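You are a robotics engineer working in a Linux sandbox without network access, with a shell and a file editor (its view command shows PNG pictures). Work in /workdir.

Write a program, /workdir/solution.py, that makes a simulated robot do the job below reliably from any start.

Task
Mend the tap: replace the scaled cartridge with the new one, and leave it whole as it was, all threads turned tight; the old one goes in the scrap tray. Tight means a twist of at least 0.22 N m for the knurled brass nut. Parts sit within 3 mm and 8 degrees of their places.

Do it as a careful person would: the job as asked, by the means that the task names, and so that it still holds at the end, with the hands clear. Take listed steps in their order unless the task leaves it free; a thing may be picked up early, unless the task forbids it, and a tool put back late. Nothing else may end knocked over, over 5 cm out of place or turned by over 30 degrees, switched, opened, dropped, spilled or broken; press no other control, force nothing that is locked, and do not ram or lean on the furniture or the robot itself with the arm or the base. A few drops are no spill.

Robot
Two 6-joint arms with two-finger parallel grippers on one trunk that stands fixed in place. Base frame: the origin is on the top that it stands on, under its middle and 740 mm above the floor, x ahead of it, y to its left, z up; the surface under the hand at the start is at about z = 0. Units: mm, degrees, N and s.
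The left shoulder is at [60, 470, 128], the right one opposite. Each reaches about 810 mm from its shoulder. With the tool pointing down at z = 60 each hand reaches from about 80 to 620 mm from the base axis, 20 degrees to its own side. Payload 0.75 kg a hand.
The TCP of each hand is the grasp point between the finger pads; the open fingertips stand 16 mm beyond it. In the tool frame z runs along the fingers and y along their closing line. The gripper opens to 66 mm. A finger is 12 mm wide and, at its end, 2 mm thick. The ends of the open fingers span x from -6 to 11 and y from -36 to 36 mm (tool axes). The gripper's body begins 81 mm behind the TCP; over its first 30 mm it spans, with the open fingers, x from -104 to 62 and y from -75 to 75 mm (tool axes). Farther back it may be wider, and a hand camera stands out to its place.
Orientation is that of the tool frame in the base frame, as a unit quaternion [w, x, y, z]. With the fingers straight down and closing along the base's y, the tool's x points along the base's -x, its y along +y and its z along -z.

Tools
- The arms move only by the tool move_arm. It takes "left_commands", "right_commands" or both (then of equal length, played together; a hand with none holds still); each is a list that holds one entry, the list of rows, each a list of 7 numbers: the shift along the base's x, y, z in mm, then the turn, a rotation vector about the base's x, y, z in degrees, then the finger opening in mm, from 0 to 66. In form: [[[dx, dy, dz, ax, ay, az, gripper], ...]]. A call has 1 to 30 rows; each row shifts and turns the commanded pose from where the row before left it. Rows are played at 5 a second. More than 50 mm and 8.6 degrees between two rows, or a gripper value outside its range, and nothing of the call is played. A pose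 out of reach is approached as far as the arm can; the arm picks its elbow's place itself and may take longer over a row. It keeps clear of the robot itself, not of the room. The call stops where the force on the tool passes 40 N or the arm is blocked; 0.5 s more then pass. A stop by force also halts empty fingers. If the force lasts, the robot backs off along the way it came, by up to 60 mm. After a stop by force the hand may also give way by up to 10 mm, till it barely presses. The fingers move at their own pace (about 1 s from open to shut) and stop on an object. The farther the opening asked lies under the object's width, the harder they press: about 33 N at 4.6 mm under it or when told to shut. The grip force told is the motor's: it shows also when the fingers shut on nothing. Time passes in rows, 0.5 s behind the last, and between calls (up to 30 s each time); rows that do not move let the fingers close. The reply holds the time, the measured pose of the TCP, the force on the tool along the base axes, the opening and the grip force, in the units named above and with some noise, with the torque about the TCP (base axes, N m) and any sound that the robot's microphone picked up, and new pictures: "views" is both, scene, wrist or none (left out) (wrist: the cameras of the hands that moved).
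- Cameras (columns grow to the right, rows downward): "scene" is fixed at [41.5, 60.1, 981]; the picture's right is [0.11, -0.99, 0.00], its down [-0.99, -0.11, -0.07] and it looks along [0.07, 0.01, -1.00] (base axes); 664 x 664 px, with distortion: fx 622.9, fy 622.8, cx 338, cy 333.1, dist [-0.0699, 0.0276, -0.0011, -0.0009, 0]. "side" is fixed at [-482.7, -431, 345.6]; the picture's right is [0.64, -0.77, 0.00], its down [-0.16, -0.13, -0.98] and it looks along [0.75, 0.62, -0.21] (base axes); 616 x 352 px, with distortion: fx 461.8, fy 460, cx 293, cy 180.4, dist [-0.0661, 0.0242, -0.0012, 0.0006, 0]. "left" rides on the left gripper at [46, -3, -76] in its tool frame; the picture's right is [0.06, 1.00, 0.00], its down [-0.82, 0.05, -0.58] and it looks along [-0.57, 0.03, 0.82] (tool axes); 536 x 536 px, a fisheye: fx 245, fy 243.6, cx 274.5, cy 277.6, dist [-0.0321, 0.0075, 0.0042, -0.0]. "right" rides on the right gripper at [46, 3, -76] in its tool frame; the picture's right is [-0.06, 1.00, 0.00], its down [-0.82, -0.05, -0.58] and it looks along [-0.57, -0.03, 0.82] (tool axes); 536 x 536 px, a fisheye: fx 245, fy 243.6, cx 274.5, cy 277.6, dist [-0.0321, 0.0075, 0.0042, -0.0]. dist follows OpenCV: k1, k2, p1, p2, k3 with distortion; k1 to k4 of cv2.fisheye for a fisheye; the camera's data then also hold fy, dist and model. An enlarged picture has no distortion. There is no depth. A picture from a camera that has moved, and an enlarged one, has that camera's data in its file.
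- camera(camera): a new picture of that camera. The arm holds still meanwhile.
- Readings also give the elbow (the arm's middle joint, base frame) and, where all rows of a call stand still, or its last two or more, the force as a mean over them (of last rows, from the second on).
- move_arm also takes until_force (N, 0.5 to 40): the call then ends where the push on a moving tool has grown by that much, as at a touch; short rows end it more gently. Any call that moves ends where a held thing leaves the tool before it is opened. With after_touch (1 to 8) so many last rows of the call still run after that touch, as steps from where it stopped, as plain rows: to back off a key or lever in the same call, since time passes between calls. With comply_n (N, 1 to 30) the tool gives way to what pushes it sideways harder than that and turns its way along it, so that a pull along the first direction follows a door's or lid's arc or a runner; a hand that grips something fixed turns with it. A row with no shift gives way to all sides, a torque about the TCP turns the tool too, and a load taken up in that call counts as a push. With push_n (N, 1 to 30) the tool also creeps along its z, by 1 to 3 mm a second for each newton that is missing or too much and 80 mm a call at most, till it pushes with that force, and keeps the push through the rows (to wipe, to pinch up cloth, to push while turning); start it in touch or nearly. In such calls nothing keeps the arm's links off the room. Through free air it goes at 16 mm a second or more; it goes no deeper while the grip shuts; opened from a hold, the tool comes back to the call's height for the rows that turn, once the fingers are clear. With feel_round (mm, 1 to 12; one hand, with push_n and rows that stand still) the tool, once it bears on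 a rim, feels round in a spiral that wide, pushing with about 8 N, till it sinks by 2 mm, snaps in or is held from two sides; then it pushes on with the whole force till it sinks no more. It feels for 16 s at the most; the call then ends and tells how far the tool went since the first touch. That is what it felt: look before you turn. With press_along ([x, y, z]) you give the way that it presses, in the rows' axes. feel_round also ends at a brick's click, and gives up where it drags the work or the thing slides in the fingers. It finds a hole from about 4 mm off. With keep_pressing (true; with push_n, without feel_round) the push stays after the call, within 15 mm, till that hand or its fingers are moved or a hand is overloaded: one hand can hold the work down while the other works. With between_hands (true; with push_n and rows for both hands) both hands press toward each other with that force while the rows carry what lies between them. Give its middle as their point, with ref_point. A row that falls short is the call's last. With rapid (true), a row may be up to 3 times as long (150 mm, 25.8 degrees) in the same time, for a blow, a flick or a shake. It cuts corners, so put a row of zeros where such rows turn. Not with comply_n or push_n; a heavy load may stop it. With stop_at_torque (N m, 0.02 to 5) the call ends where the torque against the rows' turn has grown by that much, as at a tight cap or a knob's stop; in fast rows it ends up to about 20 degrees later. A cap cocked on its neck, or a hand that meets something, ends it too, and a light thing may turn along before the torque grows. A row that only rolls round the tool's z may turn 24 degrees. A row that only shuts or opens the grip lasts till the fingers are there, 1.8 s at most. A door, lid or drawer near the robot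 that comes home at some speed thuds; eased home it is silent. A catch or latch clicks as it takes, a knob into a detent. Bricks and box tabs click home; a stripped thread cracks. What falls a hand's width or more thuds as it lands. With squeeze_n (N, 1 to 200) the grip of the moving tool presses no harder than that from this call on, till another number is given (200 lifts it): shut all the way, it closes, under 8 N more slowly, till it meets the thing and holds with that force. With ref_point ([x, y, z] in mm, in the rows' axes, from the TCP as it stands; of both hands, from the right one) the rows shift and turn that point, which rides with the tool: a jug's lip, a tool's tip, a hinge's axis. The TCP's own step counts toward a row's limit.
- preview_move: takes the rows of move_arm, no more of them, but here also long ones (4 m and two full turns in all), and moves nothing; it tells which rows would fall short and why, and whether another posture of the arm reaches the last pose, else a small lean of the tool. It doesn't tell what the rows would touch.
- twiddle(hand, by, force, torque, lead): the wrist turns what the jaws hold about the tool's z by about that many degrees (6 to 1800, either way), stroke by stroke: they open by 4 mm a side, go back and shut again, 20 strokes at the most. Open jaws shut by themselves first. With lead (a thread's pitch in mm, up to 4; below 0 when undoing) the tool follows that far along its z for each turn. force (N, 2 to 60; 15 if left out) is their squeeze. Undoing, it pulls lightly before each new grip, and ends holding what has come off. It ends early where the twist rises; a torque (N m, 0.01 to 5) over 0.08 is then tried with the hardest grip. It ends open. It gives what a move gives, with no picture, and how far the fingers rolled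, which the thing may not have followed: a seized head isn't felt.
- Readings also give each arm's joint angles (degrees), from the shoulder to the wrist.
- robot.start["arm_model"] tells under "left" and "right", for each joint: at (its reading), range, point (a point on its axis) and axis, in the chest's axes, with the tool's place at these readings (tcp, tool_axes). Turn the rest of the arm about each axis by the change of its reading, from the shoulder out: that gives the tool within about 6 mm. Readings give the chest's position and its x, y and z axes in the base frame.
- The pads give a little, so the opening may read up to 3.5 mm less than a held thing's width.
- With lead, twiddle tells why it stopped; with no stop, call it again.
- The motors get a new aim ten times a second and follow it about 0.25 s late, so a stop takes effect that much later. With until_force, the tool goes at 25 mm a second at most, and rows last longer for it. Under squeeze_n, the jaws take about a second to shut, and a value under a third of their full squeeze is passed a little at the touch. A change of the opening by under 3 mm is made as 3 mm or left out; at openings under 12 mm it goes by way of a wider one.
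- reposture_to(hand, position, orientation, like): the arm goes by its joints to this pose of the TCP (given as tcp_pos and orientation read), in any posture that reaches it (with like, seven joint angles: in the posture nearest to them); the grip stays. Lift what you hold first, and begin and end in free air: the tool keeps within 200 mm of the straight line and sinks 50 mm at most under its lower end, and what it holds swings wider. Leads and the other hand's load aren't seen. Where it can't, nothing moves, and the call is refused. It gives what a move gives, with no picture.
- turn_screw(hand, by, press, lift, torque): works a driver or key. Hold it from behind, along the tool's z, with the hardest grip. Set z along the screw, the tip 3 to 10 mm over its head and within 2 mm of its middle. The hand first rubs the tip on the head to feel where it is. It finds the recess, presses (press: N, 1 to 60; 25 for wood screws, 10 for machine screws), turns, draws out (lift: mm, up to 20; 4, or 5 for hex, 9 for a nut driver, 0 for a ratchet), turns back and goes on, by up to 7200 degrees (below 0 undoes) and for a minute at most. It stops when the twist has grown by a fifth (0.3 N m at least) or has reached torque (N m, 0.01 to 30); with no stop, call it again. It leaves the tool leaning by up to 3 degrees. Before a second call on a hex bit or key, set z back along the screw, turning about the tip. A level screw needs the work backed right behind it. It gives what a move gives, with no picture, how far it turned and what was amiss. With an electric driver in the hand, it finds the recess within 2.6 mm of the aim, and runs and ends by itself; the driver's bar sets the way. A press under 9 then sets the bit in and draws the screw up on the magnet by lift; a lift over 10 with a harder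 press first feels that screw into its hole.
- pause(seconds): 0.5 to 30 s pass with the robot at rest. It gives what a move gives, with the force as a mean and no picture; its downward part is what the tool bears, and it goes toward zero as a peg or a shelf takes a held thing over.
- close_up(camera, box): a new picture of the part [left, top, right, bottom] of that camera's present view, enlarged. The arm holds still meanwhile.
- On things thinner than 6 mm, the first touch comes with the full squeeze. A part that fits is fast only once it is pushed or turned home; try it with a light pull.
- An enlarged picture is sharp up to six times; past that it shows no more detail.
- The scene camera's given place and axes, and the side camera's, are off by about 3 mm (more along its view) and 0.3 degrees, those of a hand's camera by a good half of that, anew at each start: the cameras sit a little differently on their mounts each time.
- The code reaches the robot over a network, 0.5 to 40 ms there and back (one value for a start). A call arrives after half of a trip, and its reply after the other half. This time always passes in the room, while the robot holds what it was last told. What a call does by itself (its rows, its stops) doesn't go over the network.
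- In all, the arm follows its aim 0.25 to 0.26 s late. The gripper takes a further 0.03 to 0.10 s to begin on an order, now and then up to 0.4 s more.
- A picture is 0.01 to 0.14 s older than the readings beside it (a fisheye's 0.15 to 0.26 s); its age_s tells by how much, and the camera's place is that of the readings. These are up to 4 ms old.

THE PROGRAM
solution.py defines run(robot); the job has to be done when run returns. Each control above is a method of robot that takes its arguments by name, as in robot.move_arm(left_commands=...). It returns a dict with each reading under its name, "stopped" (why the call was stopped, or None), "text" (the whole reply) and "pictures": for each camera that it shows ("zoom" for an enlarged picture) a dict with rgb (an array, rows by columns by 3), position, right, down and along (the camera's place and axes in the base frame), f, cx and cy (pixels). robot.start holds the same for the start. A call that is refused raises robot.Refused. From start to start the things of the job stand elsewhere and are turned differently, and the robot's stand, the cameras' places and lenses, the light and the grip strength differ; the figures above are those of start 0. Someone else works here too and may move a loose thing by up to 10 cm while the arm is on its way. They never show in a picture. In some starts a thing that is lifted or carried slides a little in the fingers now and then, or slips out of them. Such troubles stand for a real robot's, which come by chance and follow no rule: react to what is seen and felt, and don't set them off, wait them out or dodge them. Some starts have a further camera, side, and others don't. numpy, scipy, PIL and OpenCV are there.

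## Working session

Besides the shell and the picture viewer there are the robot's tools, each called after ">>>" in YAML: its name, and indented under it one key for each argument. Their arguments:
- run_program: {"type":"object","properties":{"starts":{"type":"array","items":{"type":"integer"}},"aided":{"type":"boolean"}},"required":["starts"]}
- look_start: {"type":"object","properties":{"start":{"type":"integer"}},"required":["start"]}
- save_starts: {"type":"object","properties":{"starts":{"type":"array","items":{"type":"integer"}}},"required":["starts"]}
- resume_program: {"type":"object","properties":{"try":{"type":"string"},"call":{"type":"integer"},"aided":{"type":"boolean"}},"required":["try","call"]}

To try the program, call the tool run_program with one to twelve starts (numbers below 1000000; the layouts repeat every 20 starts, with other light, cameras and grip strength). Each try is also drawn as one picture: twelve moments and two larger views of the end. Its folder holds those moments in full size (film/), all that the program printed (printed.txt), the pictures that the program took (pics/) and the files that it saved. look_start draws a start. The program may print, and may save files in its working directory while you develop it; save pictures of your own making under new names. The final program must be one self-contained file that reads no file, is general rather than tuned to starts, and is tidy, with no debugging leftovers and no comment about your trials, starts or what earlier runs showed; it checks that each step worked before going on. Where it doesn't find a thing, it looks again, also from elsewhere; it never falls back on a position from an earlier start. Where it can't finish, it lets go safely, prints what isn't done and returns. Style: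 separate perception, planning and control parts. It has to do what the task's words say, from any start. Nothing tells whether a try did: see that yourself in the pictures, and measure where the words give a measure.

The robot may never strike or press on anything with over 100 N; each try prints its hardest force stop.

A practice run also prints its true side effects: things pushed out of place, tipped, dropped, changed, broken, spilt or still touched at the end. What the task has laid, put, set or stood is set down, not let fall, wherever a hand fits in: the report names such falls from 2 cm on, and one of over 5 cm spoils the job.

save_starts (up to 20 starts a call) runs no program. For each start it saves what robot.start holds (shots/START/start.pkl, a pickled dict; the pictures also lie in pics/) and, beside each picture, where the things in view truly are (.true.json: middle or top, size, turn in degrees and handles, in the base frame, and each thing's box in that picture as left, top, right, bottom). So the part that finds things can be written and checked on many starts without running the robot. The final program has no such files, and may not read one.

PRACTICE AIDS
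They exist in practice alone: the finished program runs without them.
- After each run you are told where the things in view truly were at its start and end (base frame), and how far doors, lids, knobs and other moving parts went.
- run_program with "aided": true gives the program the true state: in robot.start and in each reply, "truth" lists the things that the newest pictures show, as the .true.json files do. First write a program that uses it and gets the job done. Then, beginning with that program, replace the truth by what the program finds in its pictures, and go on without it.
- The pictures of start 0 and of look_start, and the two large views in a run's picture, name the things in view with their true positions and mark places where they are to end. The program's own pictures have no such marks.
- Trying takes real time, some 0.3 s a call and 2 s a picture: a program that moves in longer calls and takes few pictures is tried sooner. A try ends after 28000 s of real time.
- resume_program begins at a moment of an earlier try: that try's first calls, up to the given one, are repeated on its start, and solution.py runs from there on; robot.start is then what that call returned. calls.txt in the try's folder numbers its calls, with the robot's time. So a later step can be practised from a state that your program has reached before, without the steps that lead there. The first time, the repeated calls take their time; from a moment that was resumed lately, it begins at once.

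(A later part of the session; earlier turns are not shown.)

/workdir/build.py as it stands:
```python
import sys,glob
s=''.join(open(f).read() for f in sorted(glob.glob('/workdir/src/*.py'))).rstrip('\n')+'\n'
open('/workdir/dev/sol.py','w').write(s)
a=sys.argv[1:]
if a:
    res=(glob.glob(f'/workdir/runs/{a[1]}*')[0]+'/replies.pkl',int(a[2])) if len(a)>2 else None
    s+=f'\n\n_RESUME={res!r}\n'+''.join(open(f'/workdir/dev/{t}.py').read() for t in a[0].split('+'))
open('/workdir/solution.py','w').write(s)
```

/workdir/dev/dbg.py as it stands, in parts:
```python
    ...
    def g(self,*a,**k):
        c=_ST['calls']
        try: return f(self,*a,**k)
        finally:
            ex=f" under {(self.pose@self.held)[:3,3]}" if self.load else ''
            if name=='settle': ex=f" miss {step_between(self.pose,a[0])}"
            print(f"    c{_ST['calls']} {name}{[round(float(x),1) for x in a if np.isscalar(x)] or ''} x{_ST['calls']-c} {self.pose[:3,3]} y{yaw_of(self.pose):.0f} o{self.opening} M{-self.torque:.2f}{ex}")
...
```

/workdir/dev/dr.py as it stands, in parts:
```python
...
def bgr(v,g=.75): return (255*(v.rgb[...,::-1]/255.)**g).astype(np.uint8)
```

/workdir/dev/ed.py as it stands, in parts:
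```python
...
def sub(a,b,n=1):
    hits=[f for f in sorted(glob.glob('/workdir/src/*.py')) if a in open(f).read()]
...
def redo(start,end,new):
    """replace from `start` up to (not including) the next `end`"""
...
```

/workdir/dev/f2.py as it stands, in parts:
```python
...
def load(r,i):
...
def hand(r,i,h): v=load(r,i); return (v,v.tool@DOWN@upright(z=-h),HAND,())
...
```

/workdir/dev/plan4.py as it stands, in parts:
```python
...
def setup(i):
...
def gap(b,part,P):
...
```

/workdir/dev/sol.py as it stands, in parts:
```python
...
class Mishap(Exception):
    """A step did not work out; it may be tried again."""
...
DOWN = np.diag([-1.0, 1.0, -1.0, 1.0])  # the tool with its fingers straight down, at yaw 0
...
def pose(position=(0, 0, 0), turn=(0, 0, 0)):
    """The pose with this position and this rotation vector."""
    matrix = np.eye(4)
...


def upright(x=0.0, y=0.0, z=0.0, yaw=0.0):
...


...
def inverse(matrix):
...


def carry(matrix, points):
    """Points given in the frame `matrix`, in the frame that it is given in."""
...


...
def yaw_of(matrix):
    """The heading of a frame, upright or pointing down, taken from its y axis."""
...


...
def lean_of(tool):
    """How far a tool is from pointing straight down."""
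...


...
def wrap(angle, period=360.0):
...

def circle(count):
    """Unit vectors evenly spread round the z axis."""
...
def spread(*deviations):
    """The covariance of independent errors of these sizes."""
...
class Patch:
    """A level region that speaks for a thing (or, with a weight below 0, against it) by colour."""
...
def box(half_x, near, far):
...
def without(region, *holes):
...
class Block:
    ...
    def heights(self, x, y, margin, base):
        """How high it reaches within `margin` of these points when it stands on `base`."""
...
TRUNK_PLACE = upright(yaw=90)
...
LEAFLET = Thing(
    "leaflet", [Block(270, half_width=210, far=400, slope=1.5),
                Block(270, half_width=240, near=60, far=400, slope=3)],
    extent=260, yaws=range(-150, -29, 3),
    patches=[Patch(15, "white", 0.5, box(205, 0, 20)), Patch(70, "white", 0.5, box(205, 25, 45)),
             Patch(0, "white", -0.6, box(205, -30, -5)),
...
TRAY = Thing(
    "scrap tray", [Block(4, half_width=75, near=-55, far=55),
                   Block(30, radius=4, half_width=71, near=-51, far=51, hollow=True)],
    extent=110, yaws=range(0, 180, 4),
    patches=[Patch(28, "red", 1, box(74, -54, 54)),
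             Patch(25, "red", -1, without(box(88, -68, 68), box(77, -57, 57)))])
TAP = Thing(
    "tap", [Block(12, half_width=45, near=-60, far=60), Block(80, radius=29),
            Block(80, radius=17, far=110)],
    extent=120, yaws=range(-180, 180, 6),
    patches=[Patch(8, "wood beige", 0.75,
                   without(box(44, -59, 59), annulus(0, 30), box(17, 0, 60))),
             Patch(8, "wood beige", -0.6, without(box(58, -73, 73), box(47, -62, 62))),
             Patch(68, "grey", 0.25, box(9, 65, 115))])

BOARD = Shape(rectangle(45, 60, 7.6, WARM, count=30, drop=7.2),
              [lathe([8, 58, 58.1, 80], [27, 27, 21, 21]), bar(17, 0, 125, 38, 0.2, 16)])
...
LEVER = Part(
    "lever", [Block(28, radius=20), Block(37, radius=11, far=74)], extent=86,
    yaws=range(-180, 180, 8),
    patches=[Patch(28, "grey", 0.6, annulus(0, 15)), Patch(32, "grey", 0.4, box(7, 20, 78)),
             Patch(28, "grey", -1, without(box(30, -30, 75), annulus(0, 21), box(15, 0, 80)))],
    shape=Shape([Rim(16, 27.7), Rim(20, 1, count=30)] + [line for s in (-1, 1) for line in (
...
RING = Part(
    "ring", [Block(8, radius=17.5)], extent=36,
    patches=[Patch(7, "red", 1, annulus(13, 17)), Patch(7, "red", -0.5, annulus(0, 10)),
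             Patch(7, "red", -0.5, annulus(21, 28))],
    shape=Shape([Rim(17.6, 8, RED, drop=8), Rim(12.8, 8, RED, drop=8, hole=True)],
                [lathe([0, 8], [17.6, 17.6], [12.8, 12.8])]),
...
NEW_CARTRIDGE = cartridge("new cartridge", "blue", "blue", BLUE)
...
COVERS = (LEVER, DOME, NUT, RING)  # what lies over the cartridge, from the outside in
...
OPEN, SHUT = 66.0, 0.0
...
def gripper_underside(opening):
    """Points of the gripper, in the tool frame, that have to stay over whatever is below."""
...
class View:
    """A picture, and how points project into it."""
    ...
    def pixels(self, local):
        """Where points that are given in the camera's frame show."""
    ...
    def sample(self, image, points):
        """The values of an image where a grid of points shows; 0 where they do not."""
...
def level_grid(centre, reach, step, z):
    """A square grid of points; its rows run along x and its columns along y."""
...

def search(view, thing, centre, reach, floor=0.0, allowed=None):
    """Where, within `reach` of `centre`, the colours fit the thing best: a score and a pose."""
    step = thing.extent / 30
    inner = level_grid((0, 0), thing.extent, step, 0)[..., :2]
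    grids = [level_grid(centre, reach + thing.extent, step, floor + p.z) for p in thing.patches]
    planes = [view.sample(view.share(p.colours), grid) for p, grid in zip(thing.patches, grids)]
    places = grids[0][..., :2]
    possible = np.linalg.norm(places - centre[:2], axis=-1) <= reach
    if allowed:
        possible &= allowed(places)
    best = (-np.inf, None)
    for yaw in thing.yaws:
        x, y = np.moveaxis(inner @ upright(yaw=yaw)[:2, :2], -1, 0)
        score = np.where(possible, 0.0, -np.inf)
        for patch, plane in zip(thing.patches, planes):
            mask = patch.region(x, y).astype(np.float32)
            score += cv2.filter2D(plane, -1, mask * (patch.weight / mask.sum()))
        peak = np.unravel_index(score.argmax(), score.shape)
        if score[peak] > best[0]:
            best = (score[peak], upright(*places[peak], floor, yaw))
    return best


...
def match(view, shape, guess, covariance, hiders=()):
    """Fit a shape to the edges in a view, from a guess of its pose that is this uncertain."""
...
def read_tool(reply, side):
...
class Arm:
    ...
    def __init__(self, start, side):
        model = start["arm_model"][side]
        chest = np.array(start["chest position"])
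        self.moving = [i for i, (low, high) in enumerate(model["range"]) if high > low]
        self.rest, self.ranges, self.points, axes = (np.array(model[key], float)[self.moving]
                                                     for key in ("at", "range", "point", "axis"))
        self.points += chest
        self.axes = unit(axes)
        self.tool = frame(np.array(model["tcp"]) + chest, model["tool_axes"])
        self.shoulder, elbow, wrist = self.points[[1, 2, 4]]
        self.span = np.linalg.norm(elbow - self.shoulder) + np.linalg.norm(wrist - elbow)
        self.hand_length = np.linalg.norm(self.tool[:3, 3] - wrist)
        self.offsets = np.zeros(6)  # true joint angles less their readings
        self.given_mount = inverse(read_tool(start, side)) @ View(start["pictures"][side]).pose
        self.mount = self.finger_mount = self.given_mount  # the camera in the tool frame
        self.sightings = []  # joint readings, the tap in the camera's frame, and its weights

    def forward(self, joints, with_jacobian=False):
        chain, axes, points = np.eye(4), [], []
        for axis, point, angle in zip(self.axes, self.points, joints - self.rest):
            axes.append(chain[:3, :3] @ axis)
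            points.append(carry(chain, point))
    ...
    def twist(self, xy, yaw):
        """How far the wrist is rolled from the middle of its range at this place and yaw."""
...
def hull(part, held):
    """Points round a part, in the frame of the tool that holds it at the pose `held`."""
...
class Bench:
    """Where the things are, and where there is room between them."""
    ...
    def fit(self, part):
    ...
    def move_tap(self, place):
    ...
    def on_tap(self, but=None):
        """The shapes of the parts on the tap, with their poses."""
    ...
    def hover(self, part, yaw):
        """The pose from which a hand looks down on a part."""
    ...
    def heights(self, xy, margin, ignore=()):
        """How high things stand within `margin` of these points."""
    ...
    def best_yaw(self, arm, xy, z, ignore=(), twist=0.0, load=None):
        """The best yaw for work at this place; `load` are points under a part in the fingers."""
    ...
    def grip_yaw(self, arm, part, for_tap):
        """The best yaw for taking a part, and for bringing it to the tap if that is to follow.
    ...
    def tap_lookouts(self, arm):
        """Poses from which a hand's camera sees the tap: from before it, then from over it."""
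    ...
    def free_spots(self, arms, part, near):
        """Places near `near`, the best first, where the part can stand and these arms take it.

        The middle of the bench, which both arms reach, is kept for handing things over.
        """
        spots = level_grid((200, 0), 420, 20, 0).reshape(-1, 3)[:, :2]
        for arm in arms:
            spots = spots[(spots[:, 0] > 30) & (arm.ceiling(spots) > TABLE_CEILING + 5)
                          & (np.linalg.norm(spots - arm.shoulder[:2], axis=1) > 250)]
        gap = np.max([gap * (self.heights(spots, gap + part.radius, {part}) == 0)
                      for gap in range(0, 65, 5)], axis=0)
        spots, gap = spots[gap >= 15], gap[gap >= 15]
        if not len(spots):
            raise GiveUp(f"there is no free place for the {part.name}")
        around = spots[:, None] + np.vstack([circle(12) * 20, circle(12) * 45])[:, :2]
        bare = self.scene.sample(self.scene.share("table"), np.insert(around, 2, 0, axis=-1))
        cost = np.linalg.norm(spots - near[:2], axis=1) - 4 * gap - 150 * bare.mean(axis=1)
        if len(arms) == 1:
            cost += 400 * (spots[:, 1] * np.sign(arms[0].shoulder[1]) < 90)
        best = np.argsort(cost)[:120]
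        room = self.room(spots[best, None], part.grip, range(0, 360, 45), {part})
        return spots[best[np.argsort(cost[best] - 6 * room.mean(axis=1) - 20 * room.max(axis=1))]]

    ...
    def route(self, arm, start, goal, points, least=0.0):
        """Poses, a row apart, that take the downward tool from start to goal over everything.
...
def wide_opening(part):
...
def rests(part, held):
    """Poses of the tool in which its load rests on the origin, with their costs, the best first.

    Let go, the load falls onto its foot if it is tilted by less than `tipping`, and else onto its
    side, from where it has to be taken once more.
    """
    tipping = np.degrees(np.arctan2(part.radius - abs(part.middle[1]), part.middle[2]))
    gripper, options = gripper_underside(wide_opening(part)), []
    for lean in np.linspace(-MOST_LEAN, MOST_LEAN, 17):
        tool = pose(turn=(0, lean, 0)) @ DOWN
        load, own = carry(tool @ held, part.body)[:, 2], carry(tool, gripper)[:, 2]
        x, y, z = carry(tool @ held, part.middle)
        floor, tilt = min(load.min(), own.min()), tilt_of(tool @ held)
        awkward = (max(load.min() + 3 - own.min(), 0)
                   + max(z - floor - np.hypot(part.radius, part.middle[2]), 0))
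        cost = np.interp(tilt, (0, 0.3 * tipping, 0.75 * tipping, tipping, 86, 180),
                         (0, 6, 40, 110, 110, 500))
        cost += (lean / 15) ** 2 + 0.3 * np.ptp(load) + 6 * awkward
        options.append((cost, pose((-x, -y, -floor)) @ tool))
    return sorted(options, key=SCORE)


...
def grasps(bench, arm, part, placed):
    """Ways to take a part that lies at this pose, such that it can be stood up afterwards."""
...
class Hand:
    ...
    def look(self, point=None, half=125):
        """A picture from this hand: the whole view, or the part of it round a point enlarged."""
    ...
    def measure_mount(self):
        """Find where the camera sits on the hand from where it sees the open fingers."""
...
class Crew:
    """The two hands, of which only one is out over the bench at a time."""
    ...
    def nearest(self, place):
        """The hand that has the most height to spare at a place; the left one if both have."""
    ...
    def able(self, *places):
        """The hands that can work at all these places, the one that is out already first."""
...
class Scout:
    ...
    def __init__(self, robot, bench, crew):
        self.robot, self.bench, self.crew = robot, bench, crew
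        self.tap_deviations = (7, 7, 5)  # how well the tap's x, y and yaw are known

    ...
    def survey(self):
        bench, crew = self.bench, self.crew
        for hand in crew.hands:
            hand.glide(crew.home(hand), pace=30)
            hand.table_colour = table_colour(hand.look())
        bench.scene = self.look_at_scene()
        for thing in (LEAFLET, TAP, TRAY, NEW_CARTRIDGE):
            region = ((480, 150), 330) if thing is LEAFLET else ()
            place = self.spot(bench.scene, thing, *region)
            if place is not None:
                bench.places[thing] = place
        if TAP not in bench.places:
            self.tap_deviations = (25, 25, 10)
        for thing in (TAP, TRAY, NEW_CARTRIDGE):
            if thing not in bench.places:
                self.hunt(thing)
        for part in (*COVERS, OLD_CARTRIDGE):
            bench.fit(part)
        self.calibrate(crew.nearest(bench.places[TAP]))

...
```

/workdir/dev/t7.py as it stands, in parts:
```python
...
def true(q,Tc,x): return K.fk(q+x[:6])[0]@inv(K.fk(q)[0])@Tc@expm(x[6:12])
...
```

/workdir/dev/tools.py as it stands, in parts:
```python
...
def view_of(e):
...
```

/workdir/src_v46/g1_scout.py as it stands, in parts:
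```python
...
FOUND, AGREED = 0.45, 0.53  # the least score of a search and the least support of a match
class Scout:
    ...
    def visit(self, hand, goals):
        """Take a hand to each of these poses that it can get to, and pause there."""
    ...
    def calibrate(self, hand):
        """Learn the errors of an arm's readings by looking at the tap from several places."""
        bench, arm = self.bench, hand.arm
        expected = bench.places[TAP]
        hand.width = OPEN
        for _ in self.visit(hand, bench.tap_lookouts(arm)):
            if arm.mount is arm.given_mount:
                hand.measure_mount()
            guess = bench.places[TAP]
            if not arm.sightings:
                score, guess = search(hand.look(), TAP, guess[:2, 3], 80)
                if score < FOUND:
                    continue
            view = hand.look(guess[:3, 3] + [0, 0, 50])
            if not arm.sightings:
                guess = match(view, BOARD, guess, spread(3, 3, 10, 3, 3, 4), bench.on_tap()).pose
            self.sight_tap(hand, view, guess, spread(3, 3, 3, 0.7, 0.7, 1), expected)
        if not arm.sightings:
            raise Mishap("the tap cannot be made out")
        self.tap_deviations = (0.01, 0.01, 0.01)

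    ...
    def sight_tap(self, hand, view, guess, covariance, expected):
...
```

```bash
cd /workdir/dev; cat dr.py | head -30; cat > e.py <<'E'
from ed import *
sub('''def search(view, thing, centre, reach, floor=0.0, allowed=None):''','''def search(view, thing, centre, reach, floor=0.0, allowed=None, yaws=()):''')
sub('''    for yaw in thing.yaws:
''','''    for yaw in yaws or thing.yaws:
''')
sub('''        self.offsets = np.zeros(6)  # true joint angles less their readings
        self.given_mount = inverse(read_tool(start, side)) @ View(start["pictures"][side]).pose
        self.mount = self.finger_mount = self.given_mount  # the camera in the tool frame
        self.sightings = []  # joint readings, the tap in the camera's frame, and its weights
''','''        self.given_mount = inverse(read_tool(start, side)) @ View(start["pictures"][side]).pose
        self.forget()

    def forget(self):
        self.offsets = np.zeros(6)  # true joint angles less their readings
        self.mount = self.finger_mount = self.given_mount  # the camera in the tool frame
        self.sightings = []  # joint readings, the tap in the camera's frame, and its weights
''')
redo('''        expected = bench.places[TAP]
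        hand.width = OPEN''','''        self.tap_deviations = (0.01, 0.01, 0.01)''','''        expected, looks = bench.places[TAP], 0
        yaws = [yaw_of(expected) + turn for turn in range(-24, 25, 6)]
        hand.width = OPEN
        for looks, _ in enumerate(self.visit(hand, bench.tap_lookouts(arm)), start=1):
            if arm.mount is arm.given_mount:
                hand.measure_mount()
            guess = bench.places[TAP]
            if not arm.sightings:
                score, guess = search(hand.look(), TAP, guess[:2, 3], 80, yaws=yaws)
                if score < FOUND:
                    continue
            view = hand.look(guess[:3, 3] + [0, 0, 50])
            if not arm.sightings:
                guess = match(view, BOARD, guess, spread(3, 3, 10, 3, 3, 4), bench.on_tap()).pose
            self.sight_tap(hand, view, guess, spread(3, 3, 3, 0.7, 0.7, 1), expected)
        if len(arm.sightings) <= looks / 2:
            arm.forget()
            bench.move_tap(expected)
            raise Mishap("the tap cannot be made out")
''')
E
cat ed.py; python e.py; cd ..; python build.py dbg; grep -n "cannot be made out" -A3 src/g1_scout.py
```

```text
from tools import *
def drops(pat='037'):
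    out=[]
    for d in sorted(glob.glob(f'/workdir/runs/{pat}*')):
        for e in pickle.load(open(d+'/drops.pkl','rb')):
            e['run']=d.split('start')[-1]; out.append(e)
    return out
def vw(d): return view_of({'view':d})
def bgr(v,g=.75): return (255*(v.rgb[...,::-1]/255.)**g).astype(np.uint8)
import glob
def sub(a,b,n=1):
    hits=[f for f in sorted(glob.glob('/workdir/src/*.py')) if a in open(f).read()]
    assert len(hits)==1,(hits,a); s=open(hits[0]).read(); assert n==0 or s.count(a)==n,(s.count(a),a); open(hits[0],'w').write(s.replace(a,b))
def redo(start,end,new):
    """replace from `start` up to (not including) the next `end`"""
    hits=[f for f in sorted(glob.glob('/workdir/src/*.py')) if start in open(f).read()]
    assert len(hits)==1,(hits,start); s=open(hits[0]).read(); assert s.count(start)==1,start; i=s.index(start); j=s.index(end,i+len(start)) if end else len(s); open(hits[0],'w').write(s[:i]+new+s[j:])
106:            raise Mishap("the tap cannot be made out")
107-        self.tap_deviations = (0.01, 0.01, 0.01)
108-
109-    def make_ready(self, hand):
```

```bash
cd /workdir/dev; cat > t9.py <<'E'
from dr import *
from multiprocessing import Pool
def one(d):
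    try: L=pickle.load(open(d+'/log.pkl','rb'))
    except Exception: return None
    S=[e for e in L if e['kind']=='search' and e['name']=='tap']
    if not S or S[0]['view']['lens']=='fisheye': return None
    e=S[0]; v=view_of(e); c=e['pose'][:2,3]
    a=search(v,TAP,c,60,yaws=list(range(-24,25,6)))[0]; b=search(v,TAP,c,60,yaws=list(range(36,330,6)))[0]
    out=[d.split('/')[-1],a,b]
    if len(S)>1:
        e=S[1]; v=view_of(e); s,p=search(v,TAP,e['centre'],80,yaws=list(range(-24,25,6))); out+=[s,search(v,TAP,e['centre'],80,yaws=list(range(156,205,6)))[0],p[:2,3]-c]
    return out
seen={}
for d in sorted(glob.glob('/workdir/runs/0[345]*')): 
    if os.path.exists(d+'/log.pkl'): seen[d.split('start')[-1]]=d
R=[r for r in Pool(2).map(one,list(seen.values()),1) if r]
print(len(R))
for r in sorted(R,key=lambda r:r[1]-r[2])[:6]: print(r)
print()
for r in sorted([r for r in R if len(r)>3],key=lambda r:r[3]-r[4])[:8]: print(r)
print()
for r in sorted([r for r in R if len(r)>3],key=lambda r:r[3])[:4]: print(r)
E
time python t9.py 2>&1 | sed 's/np.float64//g' | cut -c1-200
```

```text
75
['041_start27', (0.6870444267988205), (0.6435577385127544), (0.6068433285690844), (0.4018283113837242), array([-32.,   8.])]
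['040_start7', (0.7631585579365492), (0.6836150363087654), (0.599276440218091), (0.3873429521918297), array([-32.,  20.])]
['042_start47', (0.7992797726765275), (0.6905346438288689), (0.6097147464752197), (0.40504689514636993), array([-28.,  12.])]
['044_start67', (0.812816197052598), (0.6751511953771114), (0.5891421651467681), (0.3885188400745392), array([-32.,  20.])]
['037_start17', (0.6813376862555742), (0.5302304029464722), (0.610903887078166), (0.54380127415061), array([-4.,  4.])]
['050_start101', (0.8421284656506032), (0.6550551541149616), (0.6381498202681541), (0.6437885817140341), array([-12., -24.])]

['050_start101', (0.8421284656506032), (0.6550551541149616), (0.6381498202681541), (0.6437885817140341), array([-12., -24.])]
['035_start21', (0.7375953239388764), (0.5330087468028069), (0.6394968628883362), (0.6251410320401192), array([  0., -24.])]
['042_start41', (0.8062492134049535), (0.5954916886985302), (0.6506338529288769), (0.6352051179856062), array([  0., -28.])]
['031_start1', (0.8189104627817869), (0.6132045239210129), (0.6462596394121647), (0.626776909455657), array([  0., -28.])]
['044_start61', (0.8169242196017876), (0.6030433364212513), (0.6535151600837708), (0.6261267960071564), array([ -8., -20.])]
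['037_start17', (0.6813376862555742), (0.5302304029464722), (0.610903887078166), (0.54380127415061), array([-4.,  4.])]
['050_start100', (0.832673734985292), (0.5813408978283405), (0.6129030715674162), (0.5448153391480446), array([0., 0.])]
['035_start20', (0.7277327850461006), (0.5306492522358894), (0.6383379977196455), (0.5663593858480453), array([-8.,  4.])]

['049_start90', (0.8270081579685211), (0.48311247024685144), (0.5724041350185871), (0.46571097150444984), array([12.,  4.])]
['050_start97', (0.8499862127937376), (0.4996283985674381), (0.5741794388741255), (0.4965934380888939), array([ 0., 12.])]
['037_start10', (0.8019594680517912), (0.45759999146685004), (0.5755803994834423), (0.4636289216578007), array([8., 4.])]
['045_start66', (0.7798716705292463), (0.4682103767991066), (0.5772192421136424), (0.5011198986321688), array([ 8., 20.])]
real	0m19.353s
user	0m32.545s
sys	0m3.973s
```

```bash
cd /workdir/dev; cat > t10.py <<'E'
from dr import *
ims=[]
for n in ('041_start27','040_start7','042_start47','044_start67','037_start17'):
    L=pickle.load(open(f'/workdir/runs/{n}/log.pkl','rb')); e=[e for e in L if e['kind']=='search' and e['name']=='tap'][0]; v=view_of(e); c=e['pose'][:2,3]
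    print(n,c,[(y,round(search(v,TAP,c,60,yaws=[y])[0],2)) for y in range(-180,180,30)])
    u=v.pixels(carry(inverse(v.pose),np.r_[c,50])).astype(int); ims.append(cv2.resize(bgr(v)[u[1]-90:u[1]+90,u[0]-90:u[0]+90],(360,360),interpolation=cv2.INTER_CUBIC))
cv2.imwrite('/workdir/view/b.png',np.hstack(ims))
E
python t10.py | sed 's/np.float64//g'
```

```text
041_start27 [220.   4.] [(-180, (0.38)), (-150, (0.26)), (-120, (0.54)), (-90, (0.65)), (-60, (0.5)), (-30, (0.4)), (0, (0.69)), (30, (0.26)), (60, (0.23)), (90, (0.29)), (120, (0.24)), (150, (0.26))]
040_start7 [220.  -4.] [(-180, (0.45)), (-150, (0.24)), (-120, (0.56)), (-90, (0.69)), (-60, (0.53)), (-30, (0.37)), (0, (0.76)), (30, (0.26)), (60, (0.27)), (90, (0.33)), (120, (0.24)), (150, (0.23))]
042_start47 [220.   4.] [(-180, (0.48)), (-150, (0.39)), (-120, (0.59)), (-90, (0.69)), (-60, (0.53)), (-30, (0.48)), (0, (0.8)), (30, (0.36)), (60, (0.33)), (90, (0.35)), (120, (0.25)), (150, (0.29))]
044_start67 [220.  -4.] [(-180, (0.5)), (-150, (0.41)), (-120, (0.59)), (-90, (0.67)), (-60, (0.52)), (-30, (0.49)), (0, (0.81)), (30, (0.38)), (60, (0.37)), (90, (0.38)), (120, (0.26)), (150, (0.32))]
037_start17 [124. 104.] [(-180, (0.44)), (-150, (0.25)), (-120, (0.27)), (-90, (0.35)), (-60, (0.31)), (-30, (0.39)), (0, (0.68)), (30, (0.36)), (60, (0.46)), (90, (0.52)), (120, (0.49)), (150, (0.47))]
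```

View /workdir/view/b.png

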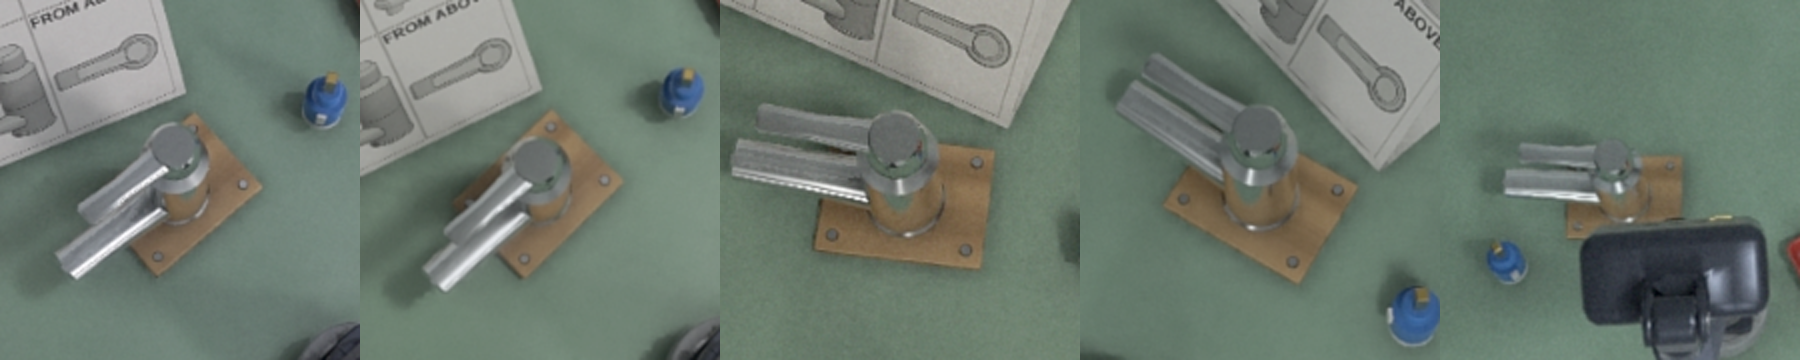

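```bash
cd /workdir/dev; cat > e.py <<'E'
from ed import *
sub('''             Patch(68, "grey", 0.25, box(9, 65, 115))])''','''             Patch(68, "grey", 0.3, box(9, 65, 115)),
             Patch(68, "grey", -0.25, without(box(50, 75, 115), box(16, 75, 115)))])''')
sub('''        self.tap_deviations = (7, 7, 5)  # how well''','''        self.tap_deviations = np.array([7, 7, 5])  # how well''')
sub('''            self.tap_deviations = (25, 25, 10)''','''            self.tap_deviations = np.array([25, 25, 10])''')
sub('''        yaws = [yaw_of(expected) + turn for turn in range(-24, 25, 6)]
''','''        yaws = [yaw for yaw in TAP.yaws
                if abs(wrap(yaw - yaw_of(expected))) < 20 + 4 * self.tap_deviations[2]]
''')
sub('''            bench.move_tap(expected)
            raise Mishap("the tap cannot be made out")
        self.tap_deviations = (0.01, 0.01, 0.01)''','''            bench.move_tap(expected)
            self.tap_deviations *= 2
            raise Mishap("the tap cannot be made out")
        self.tap_deviations = np.full(3, 0.01)''')
E
python e.py; cd ..; python build.py dbg; cd dev;  time python t9.py 2>&1 | sed 's/np.float64//g' | cut -c1-200
```

```text
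75
['037_start17', (0.6657308153808117), (0.450630247592926), (0.6353774927556515), (0.5465673534199595), array([-4.,  4.])]
['041_start27', (0.7090478111058474), (0.4677480682730675), (0.6415921743027866), (0.3990109898149967), array([-32.,   8.])]
['041_start30', (0.7850720416754484), (0.5108234658837318), (0.6249716179445386), (0.4816240146756172), array([ 4., -4.])]
['046_start70', (0.7992003113031387), (0.5173753730487078), (0.6218831222504377), (0.4793772026896477), array([ 4., -4.])]
['042_start55', (0.7870995867997408), (0.5047229323536158), (0.6323979655280709), (0.44959603250026703), array([ 8., 12.])]
['042_start47', (0.782333635725081), (0.49899252504110336), (0.6532510430552065), (0.4044035915285349), array([-28.,  12.])]

['050_start101', (0.8090002189856023), (0.5130078829824924), (0.6572175920009613), (0.6378174554556608), array([-12., -24.])]
['042_start41', (0.7921401532366872), (0.473997350782156), (0.6744053103029728), (0.6324355639517307), array([  0., -28.])]
['035_start21', (0.7585191507823765), (0.4402426863089204), (0.6696278359740973), (0.6248981691896915), array([  0., -24.])]
['031_start1', (0.7955588456243277), (0.4846851439215243), (0.6719891298562288), (0.625671099871397), array([  0., -24.])]
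['044_start61', (0.7926159627968445), (0.48403064848389477), (0.681686894968152), (0.6333307176828384), array([ -8., -20.])]
['037_start17', (0.6657308153808117), (0.450630247592926), (0.6353774927556515), (0.5465673534199595), array([-4.,  4.])]
['035_start20', (0.7501835394650698), (0.432891808450222), (0.6639313939958811), (0.5573449209332466), array([-8.,  4.])]
['046_start77', (0.8474078504368663), (0.48606380517594516), (0.6189331244677305), (0.5119716990739107), array([-4.,  8.])]

['050_start97', (0.8550775148905814), (0.4967784739565104), (0.6089789615944028), (0.4784822128713131), array([ 0., 12.])]
['049_start90', (0.8161781318485737), (0.4817230347543955), (0.6099616615101695), (0.4548632353544235), array([12.,  4.])]
['034_start12', (0.80239670840092), (0.4751456459052861), (0.6122141978703439), (0.45873065665364265), array([12.,  0.])]
['037_start10', (0.7876820545643568), (0.4559032355900854), (0.6139207677915692), (0.45676905289292336), array([8., 4.])]
real	0m21.645s
user	0m39.471s
sys	0m2.707s
```

```bash
cd /workdir/dev; cat > t11.py <<'E'
from plan4 import *
ims=[]
for i in range(20):
    b,crew=setup(i); G=level_grid((250,100),600,4,0); im=b.scene.sample(bgr(b.scene),G).copy()
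    H=b.heights(G[...,:2],0.1); cs,_=cv2.findContours(np.uint8(H>0),cv2.RETR_LIST,cv2.CHAIN_APPROX_NONE); cv2.drawContours(im,cs,-1,(255,0,255),1)
    c=((b.places[RING][:2,3]-[250-600,100-600])/4).astype(int); cv2.circle(im,(int(c[1]),int(c[0])),25,(0,255,255),1)
    im=np.ascontiguousarray(im[::-1,::-1][30:240]); cv2.putText(im,str(i),(4,20),0,.7,(0,255,255),2); ims.append(im)
cv2.imwrite('/workdir/view/b.png',np.vstack([np.hstack(ims[k:k+5]) for k in range(0,20,5)]))
E
time python t11.py
```

```text
real	0m16.875s
user	0m16.262s
sys	0m0.667s
```

View /workdir/view/b.png

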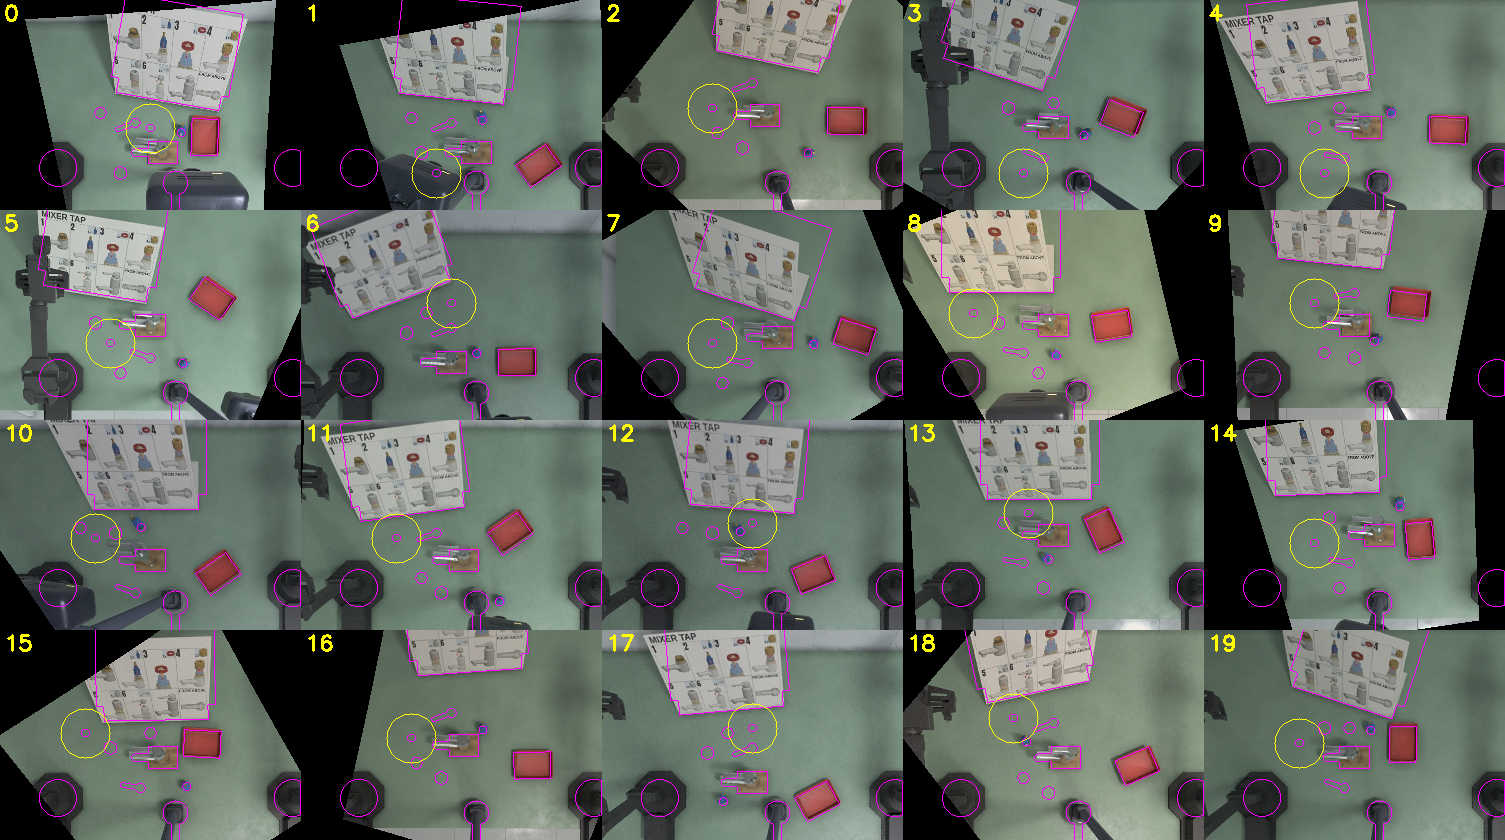

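```bash
cd /workdir/dev; cat > plan5.py <<'E'
from plan4 import *
import plan4,sys
def setup2(i,seed):
    rng=np.random.default_rng(seed)
    st=pickle.load(open(f'/workdir/shots/{i}/start.pkl','rb')); b=Bench(); crew=Crew(R(st),b)
    TT=json.load(open(f'/workdir/shots/{i}/pics/000_scene.true.json'))['things']; g=lambda n:[x for x in TT if n in x['name']][0]
    f=[d for d in sorted(glob.glob('/workdir/runs/0[345]*_start*')) if int(d.split('start')[-1])%20==i and os.path.exists(d+'/log.pkl') and os.path.getsize(d+'/log.pkl')>1e6]
    for k in range(len(f)):
        L=pickle.load(open(f[-1-(seed+k)%len(f)]+'/log.pkl','rb'))
        if L[0]['name']=='leaflet': break
    b.scene=view_of(L[0]); b.places[LEAFLET]=L[0]['pose']
    b.places[TAP]=upright(*g('dome')['centre'][:2]+rng.normal(0,3,2)); b.places[TRAY]=upright(*g('tray')['top'][:2],0,g('tray')['yaw'])
    c=[x for x in TT if x['name']=='cartridge']
    if c: b.places[NEW_CARTRIDGE]=upright(*c[0]['centre'][:2],0,c[0]['yaw'])
    hand=crew.nearest(b.places[TAP]); tap=b.places[TAP][:2,3]
    for part in COVERS:
        xy=b.free_spots([hand.arm],part,tap)[0]; held=inverse(upright(z=part.grip,yaw=-90*(part is LEVER))@DOWN)
        yaw=b.best_yaw(hand.arm,xy,part.grip,twist=hand.arm.twist(tap,-90),load=hull(part,held)); b.places[part]=upright(*xy,0,yaw+90)
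    return b,crew
def one(a):
    i,seed=a; b,crew=setup2(i,seed); rng=np.random.default_rng(i+seed*100); out=[]; tap=b.places[TAP]; b.fit(NEW_CARTRIDGE); part=RING; P0=b.places.pop(part)
    for k in range(18):
        P=pose(rng.uniform(65,100)*circle(18)[k])@P0
        if not gap(b,part,P): continue
        res=None; b.places[part]=P
        hands=crew.able(P,tap) or crew.able(P)
        if hands:
            y=b.grip_yaw(hands[0].arm,part,True); a=hands[0].arm; r=np.linalg.norm(P[:2,3]-a.shoulder[:2])
            if y is not None and (r>190 or abs(a.twist(P[:2,3],y))<25 and r>145):
                try: b.route(a,upright(*tap[:2,3],190,-60*np.sign(a.shoulder[1]))@DOWN,b.hover(part,y),gripper_underside(OPEN),120); res='plain'
                except NoWay: res='NOROUTE'
        del b.places[part]
        if res is None: res='lean' if any(next(grasps(b,h.arm,part,P),None) is not None for h in crew.hands) else 'NOGRASP'
        out.append((res,i,P0[:2,3].round(),P[:2,3].round(),tap[:2,3].round()))
    return out
if __name__=='__main__':
    Rr=sum(Pool(2).map(one,[(i,s) for i in range(20) for s in range(int(sys.argv[1]))],1),[]); print(sorted(collections.Counter(r[0] for r in Rr).items()))
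    print(np.mean([np.linalg.norm(r[2]-r[4]) for r in Rr]))
    for r in Rr:
        if 'NO' in r[0]: print(*r)
E
time python plan5.py 2
```

```text
[('NOGRASP', 4), ('lean', 7), ('plain', 441)]
228.05900171664396
NOGRASP 1 [ 40. 160.] [83. 86.] [122.   2.]
NOGRASP 3 [320. 100.] [388. 100.] [221. 100.]
NOGRASP 3 [320. 100.] [402.  70.] [221. 100.]
NOGRASP 8 [360. 200.] [348. 132.] [272. 102.]
real	0m29.280s
user	0m55.775s
sys	0m1.475s
```

```bash
cd /workdir/dev; cat > e.py <<'E'
from ed import *
sub('''    gripper, options = gripper_underside(wide_opening(part)), []
    for yaw, slant in''','''    gripper, options = gripper_underside(wide_opening(part)), []
    gripper[:, 2] -= 3 * (part is RING)  # for so flat a part the fingertips may graze the table
    for yaw, slant in''')
E
python e.py; cd ..; python build.py dbg; cd dev; time python plan5.py 3
cat > t12.py <<'E'
from plan5 import *
b,crew=setup2(12,0); print(b.places[LEAFLET][:2,3],yaw_of(b.places[LEAFLET])); b.places.pop(RING)
for xy in ((457,417),(480,405),(520,400),(430,390),(500,385)):
    w=next(grasps(b,crew.hands[0].arm,RING,upright(*xy)),None); print(xy,w is not None and (w[-1][:3,3],lean_of(w[-1]),yaw_of(w[-1]),carry(w[-1],[[5,0,16],[-2.5,0,15.4]])[:,2]))
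E
python t12.py
```

```text
[('NOGRASP', 3), ('lean', 15), ('plain', 649)]
226.93767945818755
NOGRASP 1 [ 40. 160.] [83. 86.] [122.   2.]
NOGRASP 10 [ 60. 120.] [76. 32.] [172.  98.]
NOGRASP 10 [ 60. 120.] [93. 62.] [172.  98.]
[367.33 141.33] -96.00000000000001
(457, 417) (array([455.67, 421.96,  19.1 ]), np.float64(19.999999999999993), np.float64(105.00000000000001), array([5.77, 3.77]))
(480, 405) (array([480.  , 412.5 ,  17.99]), np.float64(29.999999999999993), np.float64(90.0), array([6.63, 3.4 ]))
(520, 400) (array([522.5 , 409.31,  16.49]), np.float64(40.00000000000002), np.float64(75.0), array([7.45, 3.09]))
(430, 390) (array([428.67, 394.96,  19.1 ]), np.float64(19.999999999999993), np.float64(105.00000000000001), array([5.77, 3.77]))
(500, 385) (array([500.  , 392.5 ,  17.99]), np.float64(29.999999999999993), np.float64(90.0), array([6.63, 3.4 ]))
real	0m41.444s
user	1m19.373s
sys	0m2.222s
```

```bash
cd /workdir/dev; cat > e.py <<'E'
from ed import *
sub('''        if len(arms) == 1:
            cost += 400''','''        cost += sum(50 * (self.heights(spots, margin) > 150) for margin in (100, 130, 160))
        if len(arms) == 1:
            cost += 400''')
sub('''        The middle of the bench, which both arms reach, is kept for handing things over.
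''','''        Places well away from tall things are better. The middle of the bench, which both arms
        reach, is kept for handing things over.
''')
E
python e.py; cd ..; python build.py dbg; cd dev; time python plan5.py 4; python t11.py
```

```text
[('NOGRASP', 6), ('lean', 17), ('plain', 916)]
244.07542668264483
NOGRASP 10 [ 60. 120.] [74. 39.] [172. 102.]
NOGRASP 10 [ 60. 120.] [104.  44.] [172. 102.]
NOGRASP 10 [ 80. 120.] [67. 45.] [177.  92.]
NOGRASP 12 [ 60. 120.] [74. 42.] [171. 100.]
NOGRASP 12 [ 60. 120.] [100.  50.] [171. 100.]
NOGRASP 12 [ 60. 120.] [72. 50.] [172.  98.]
real	0m56.557s
user	1m47.868s
sys	0m3.072s
```

View /workdir/view/b.png

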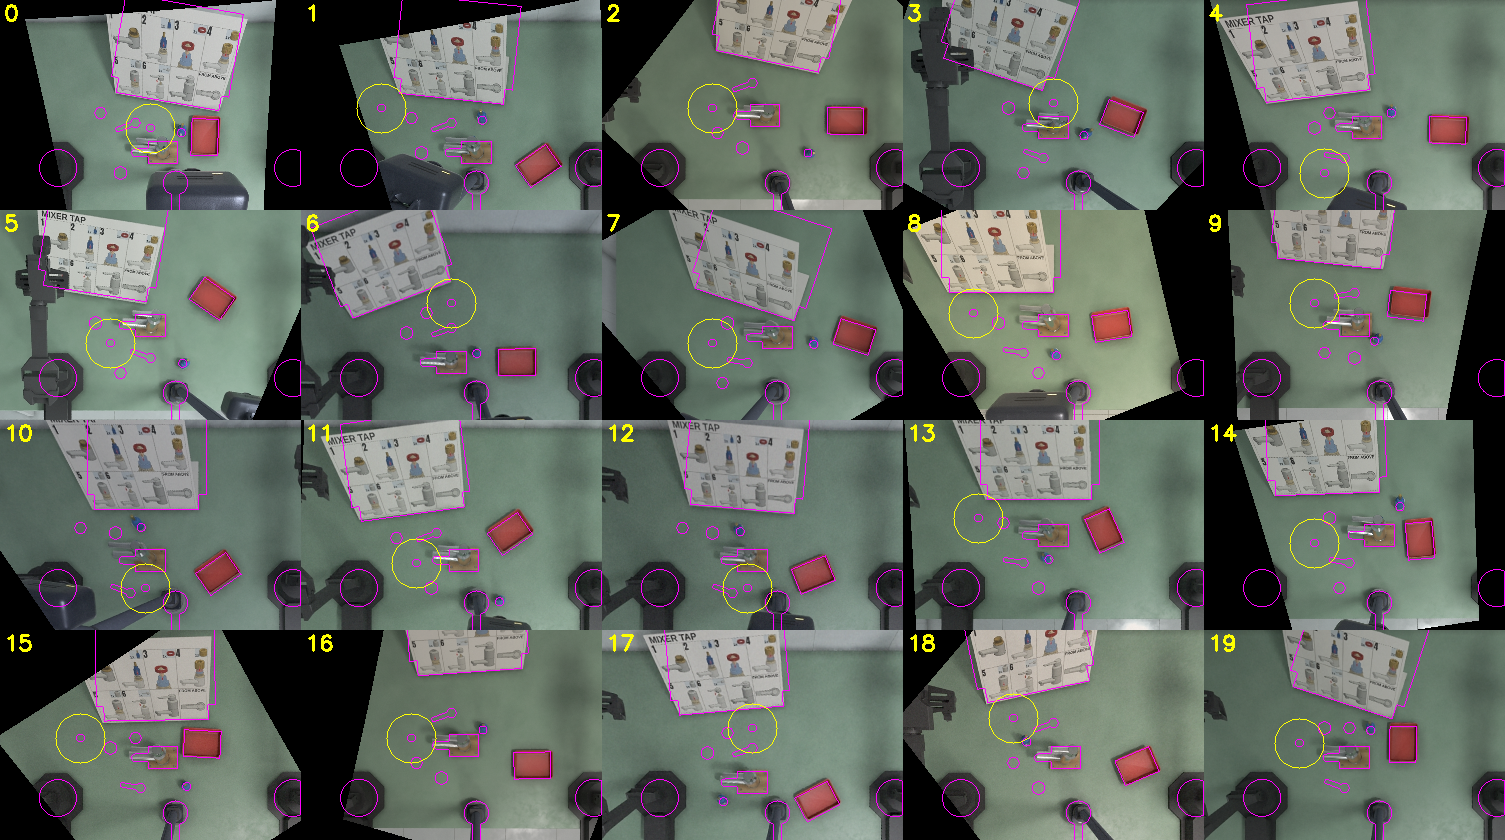

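```bash
cd /workdir/dev; cat > e.py <<'E'
from ed import *
sub('''        cost += sum(50 * (self.heights(spots, margin) > 150) for margin in (100, 130, 160))
''','''        cost += 3 * np.maximum(190 - np.linalg.norm(spots - TRUNK_PLACE[:2, 3], axis=1), 0)
''')
sub('''        Places well away from tall things are better. The middle of the bench, which both arms
        reach, is kept for handing things over.
''','''        Places by the trunk are cramped. The middle of the bench, which both arms reach, is kept
        for handing things over.
''')
E
python e.py; cd ..; python build.py dbg; cd dev; time python plan5.py 6
```

```text
[('NOGRASP', 11), ('lean', 78), ('plain', 1250)]
235.0663512490262
NOGRASP 3 [320. 100.] [391. 100.] [219.  99.]
NOGRASP 10 [ 60. 140.] [76. 47.] [171. 100.]
NOGRASP 10 [ 60. 140.] [104.  64.] [172. 102.]
NOGRASP 10 [ 80. 140.] [95. 57.] [177.  92.]
NOGRASP 10 [ 60. 140.] [45. 56.] [169.  96.]
NOGRASP 12 [ 60. 140.] [100.  70.] [171. 100.]
NOGRASP 12 [ 60. 140.] [77. 42.] [172. 102.]
NOGRASP 12 [ 60. 140.] [101.  68.] [172. 102.]
NOGRASP 12 [ 60. 140.] [45. 57.] [172.  98.]
NOGRASP 12 [ 60. 140.] [99. 72.] [169.  99.]
NOGRASP 12 [ 60. 140.] [77. 45.] [169.  96.]
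real	2m10.221s
user	4m12.865s
sys	0m4.147s
```

```bash
cd /workdir/dev; cat > e.py <<'E'
from ed import *
sub('''        cost += 3 * np.maximum(190 - np.linalg.norm(spots - TRUNK_PLACE[:2, 3], axis=1), 0)
''','')
sub('''        Places by the trunk are cramped. The middle of the bench, which both arms reach, is kept
        for handing things over.
''','''        The middle of the bench, which both arms reach, is kept for handing things over.
''')
E
python e.py; cat ex27.py; cat ex25.py
```

```text
# practice only: stand parts close to the shoulder at first
_free=Bench.free_spots; _NEAR={}
def _spots(self,arms,part,near):
    if not _NEAR:
        rng=np.random.default_rng(int(self.scene.rgb.astype(int).sum())); a,b=[(RING,NUT),(RING,LEVER),(RING,DOME)][int(self.places[TAP][0,3]//50)%3]
        _NEAR.update({a:(rng.uniform(148,165),-25),b:(rng.uniform(160,185),-80),None:0})
    if part in _NEAR:
        r,be=_NEAR.pop(part); s=arms[0].shoulder[:2]; be=np.radians(be*np.sign(s[1])); print(f'  {part.name} goes to r={r:.0f}')
        return [s+r*np.array([np.cos(be),np.sin(be)])]
    return _free(self,arms,part,near)
Bench.free_spots=_spots

# practice only: make the record of loose things wrong, as if someone had moved them
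_attempt=Mender.attempt; _PLAN={'i':-1}
_refresh=Scout.refresh
def _shift(self,thing,rng):
    b=self.bench
    for _ in range(200):
        d=rng.uniform(40,100)*circle(36)[rng.integers(36)]; P=pose(d)@b.places[thing]@upright(yaw=rng.uniform(-30,30))
        r=95 if thing is TRAY else 75 if thing is LEVER else thing.radius+5
        if b.heights(P[None,:2,3],r*.7,{thing})[0]==0 and P[0,3]>20:
            b.places[thing]=P; print(f"  record of {thing.name} shifted by {d}"); return
def _att(self,step):
    if _PLAN['i']<0:
        rng=_PLAN['rng']=np.random.default_rng(int(self.robot.start['pictures']['scene']['rgb'].astype(int).sum()))
        _PLAN['d']={5:TRAY,6:NEW_CARTRIDGE}; k=int(rng.integers(7,11)); _PLAN['d'][k]=COVERS[::-1][k-7]
    _PLAN['i']+=1; i=_PLAN['i']
    Scout.refresh=_refresh
    if i in _PLAN['d']:
        _shift(self,_PLAN['d'][i],_PLAN['rng'])
        if i==5: Scout.refresh=lambda s:None
    return _attempt(self,step)
Mender.attempt=_att
```

```bash
cd /workdir/dev; cat > ex28.py <<'E'

# practice only: make the ring be taken with a leaning hand
_gy=Bench.grip_yaw; _ONCE={}
def _grip_yaw(self,arm,part,for_tap):
    if part is RING and part not in self.fitted and not _ONCE:
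        _ONCE['lean']=[20,30,40][int(self.places[TAP][0,3]//50)%3]; print('  lean',_ONCE); return None
    return _gy(self,arm,part,for_tap)
Bench.grip_yaw=_grip_yaw
_wi=ways_in
def ways_in(bench,arm,options,points):
    if _ONCE.get('lean') and _sys._getframe(1).f_code.co_name=='grasps':
        options=[o for o in options if lean_of(o[1])>_ONCE['lean']-1]; _ONCE['lean']=0
    return _wi(bench,arm,options,points)
E
cd ..; python build.py dbg+ex28; awk 'length>100' src/*.py
```

```text
(no output)
```

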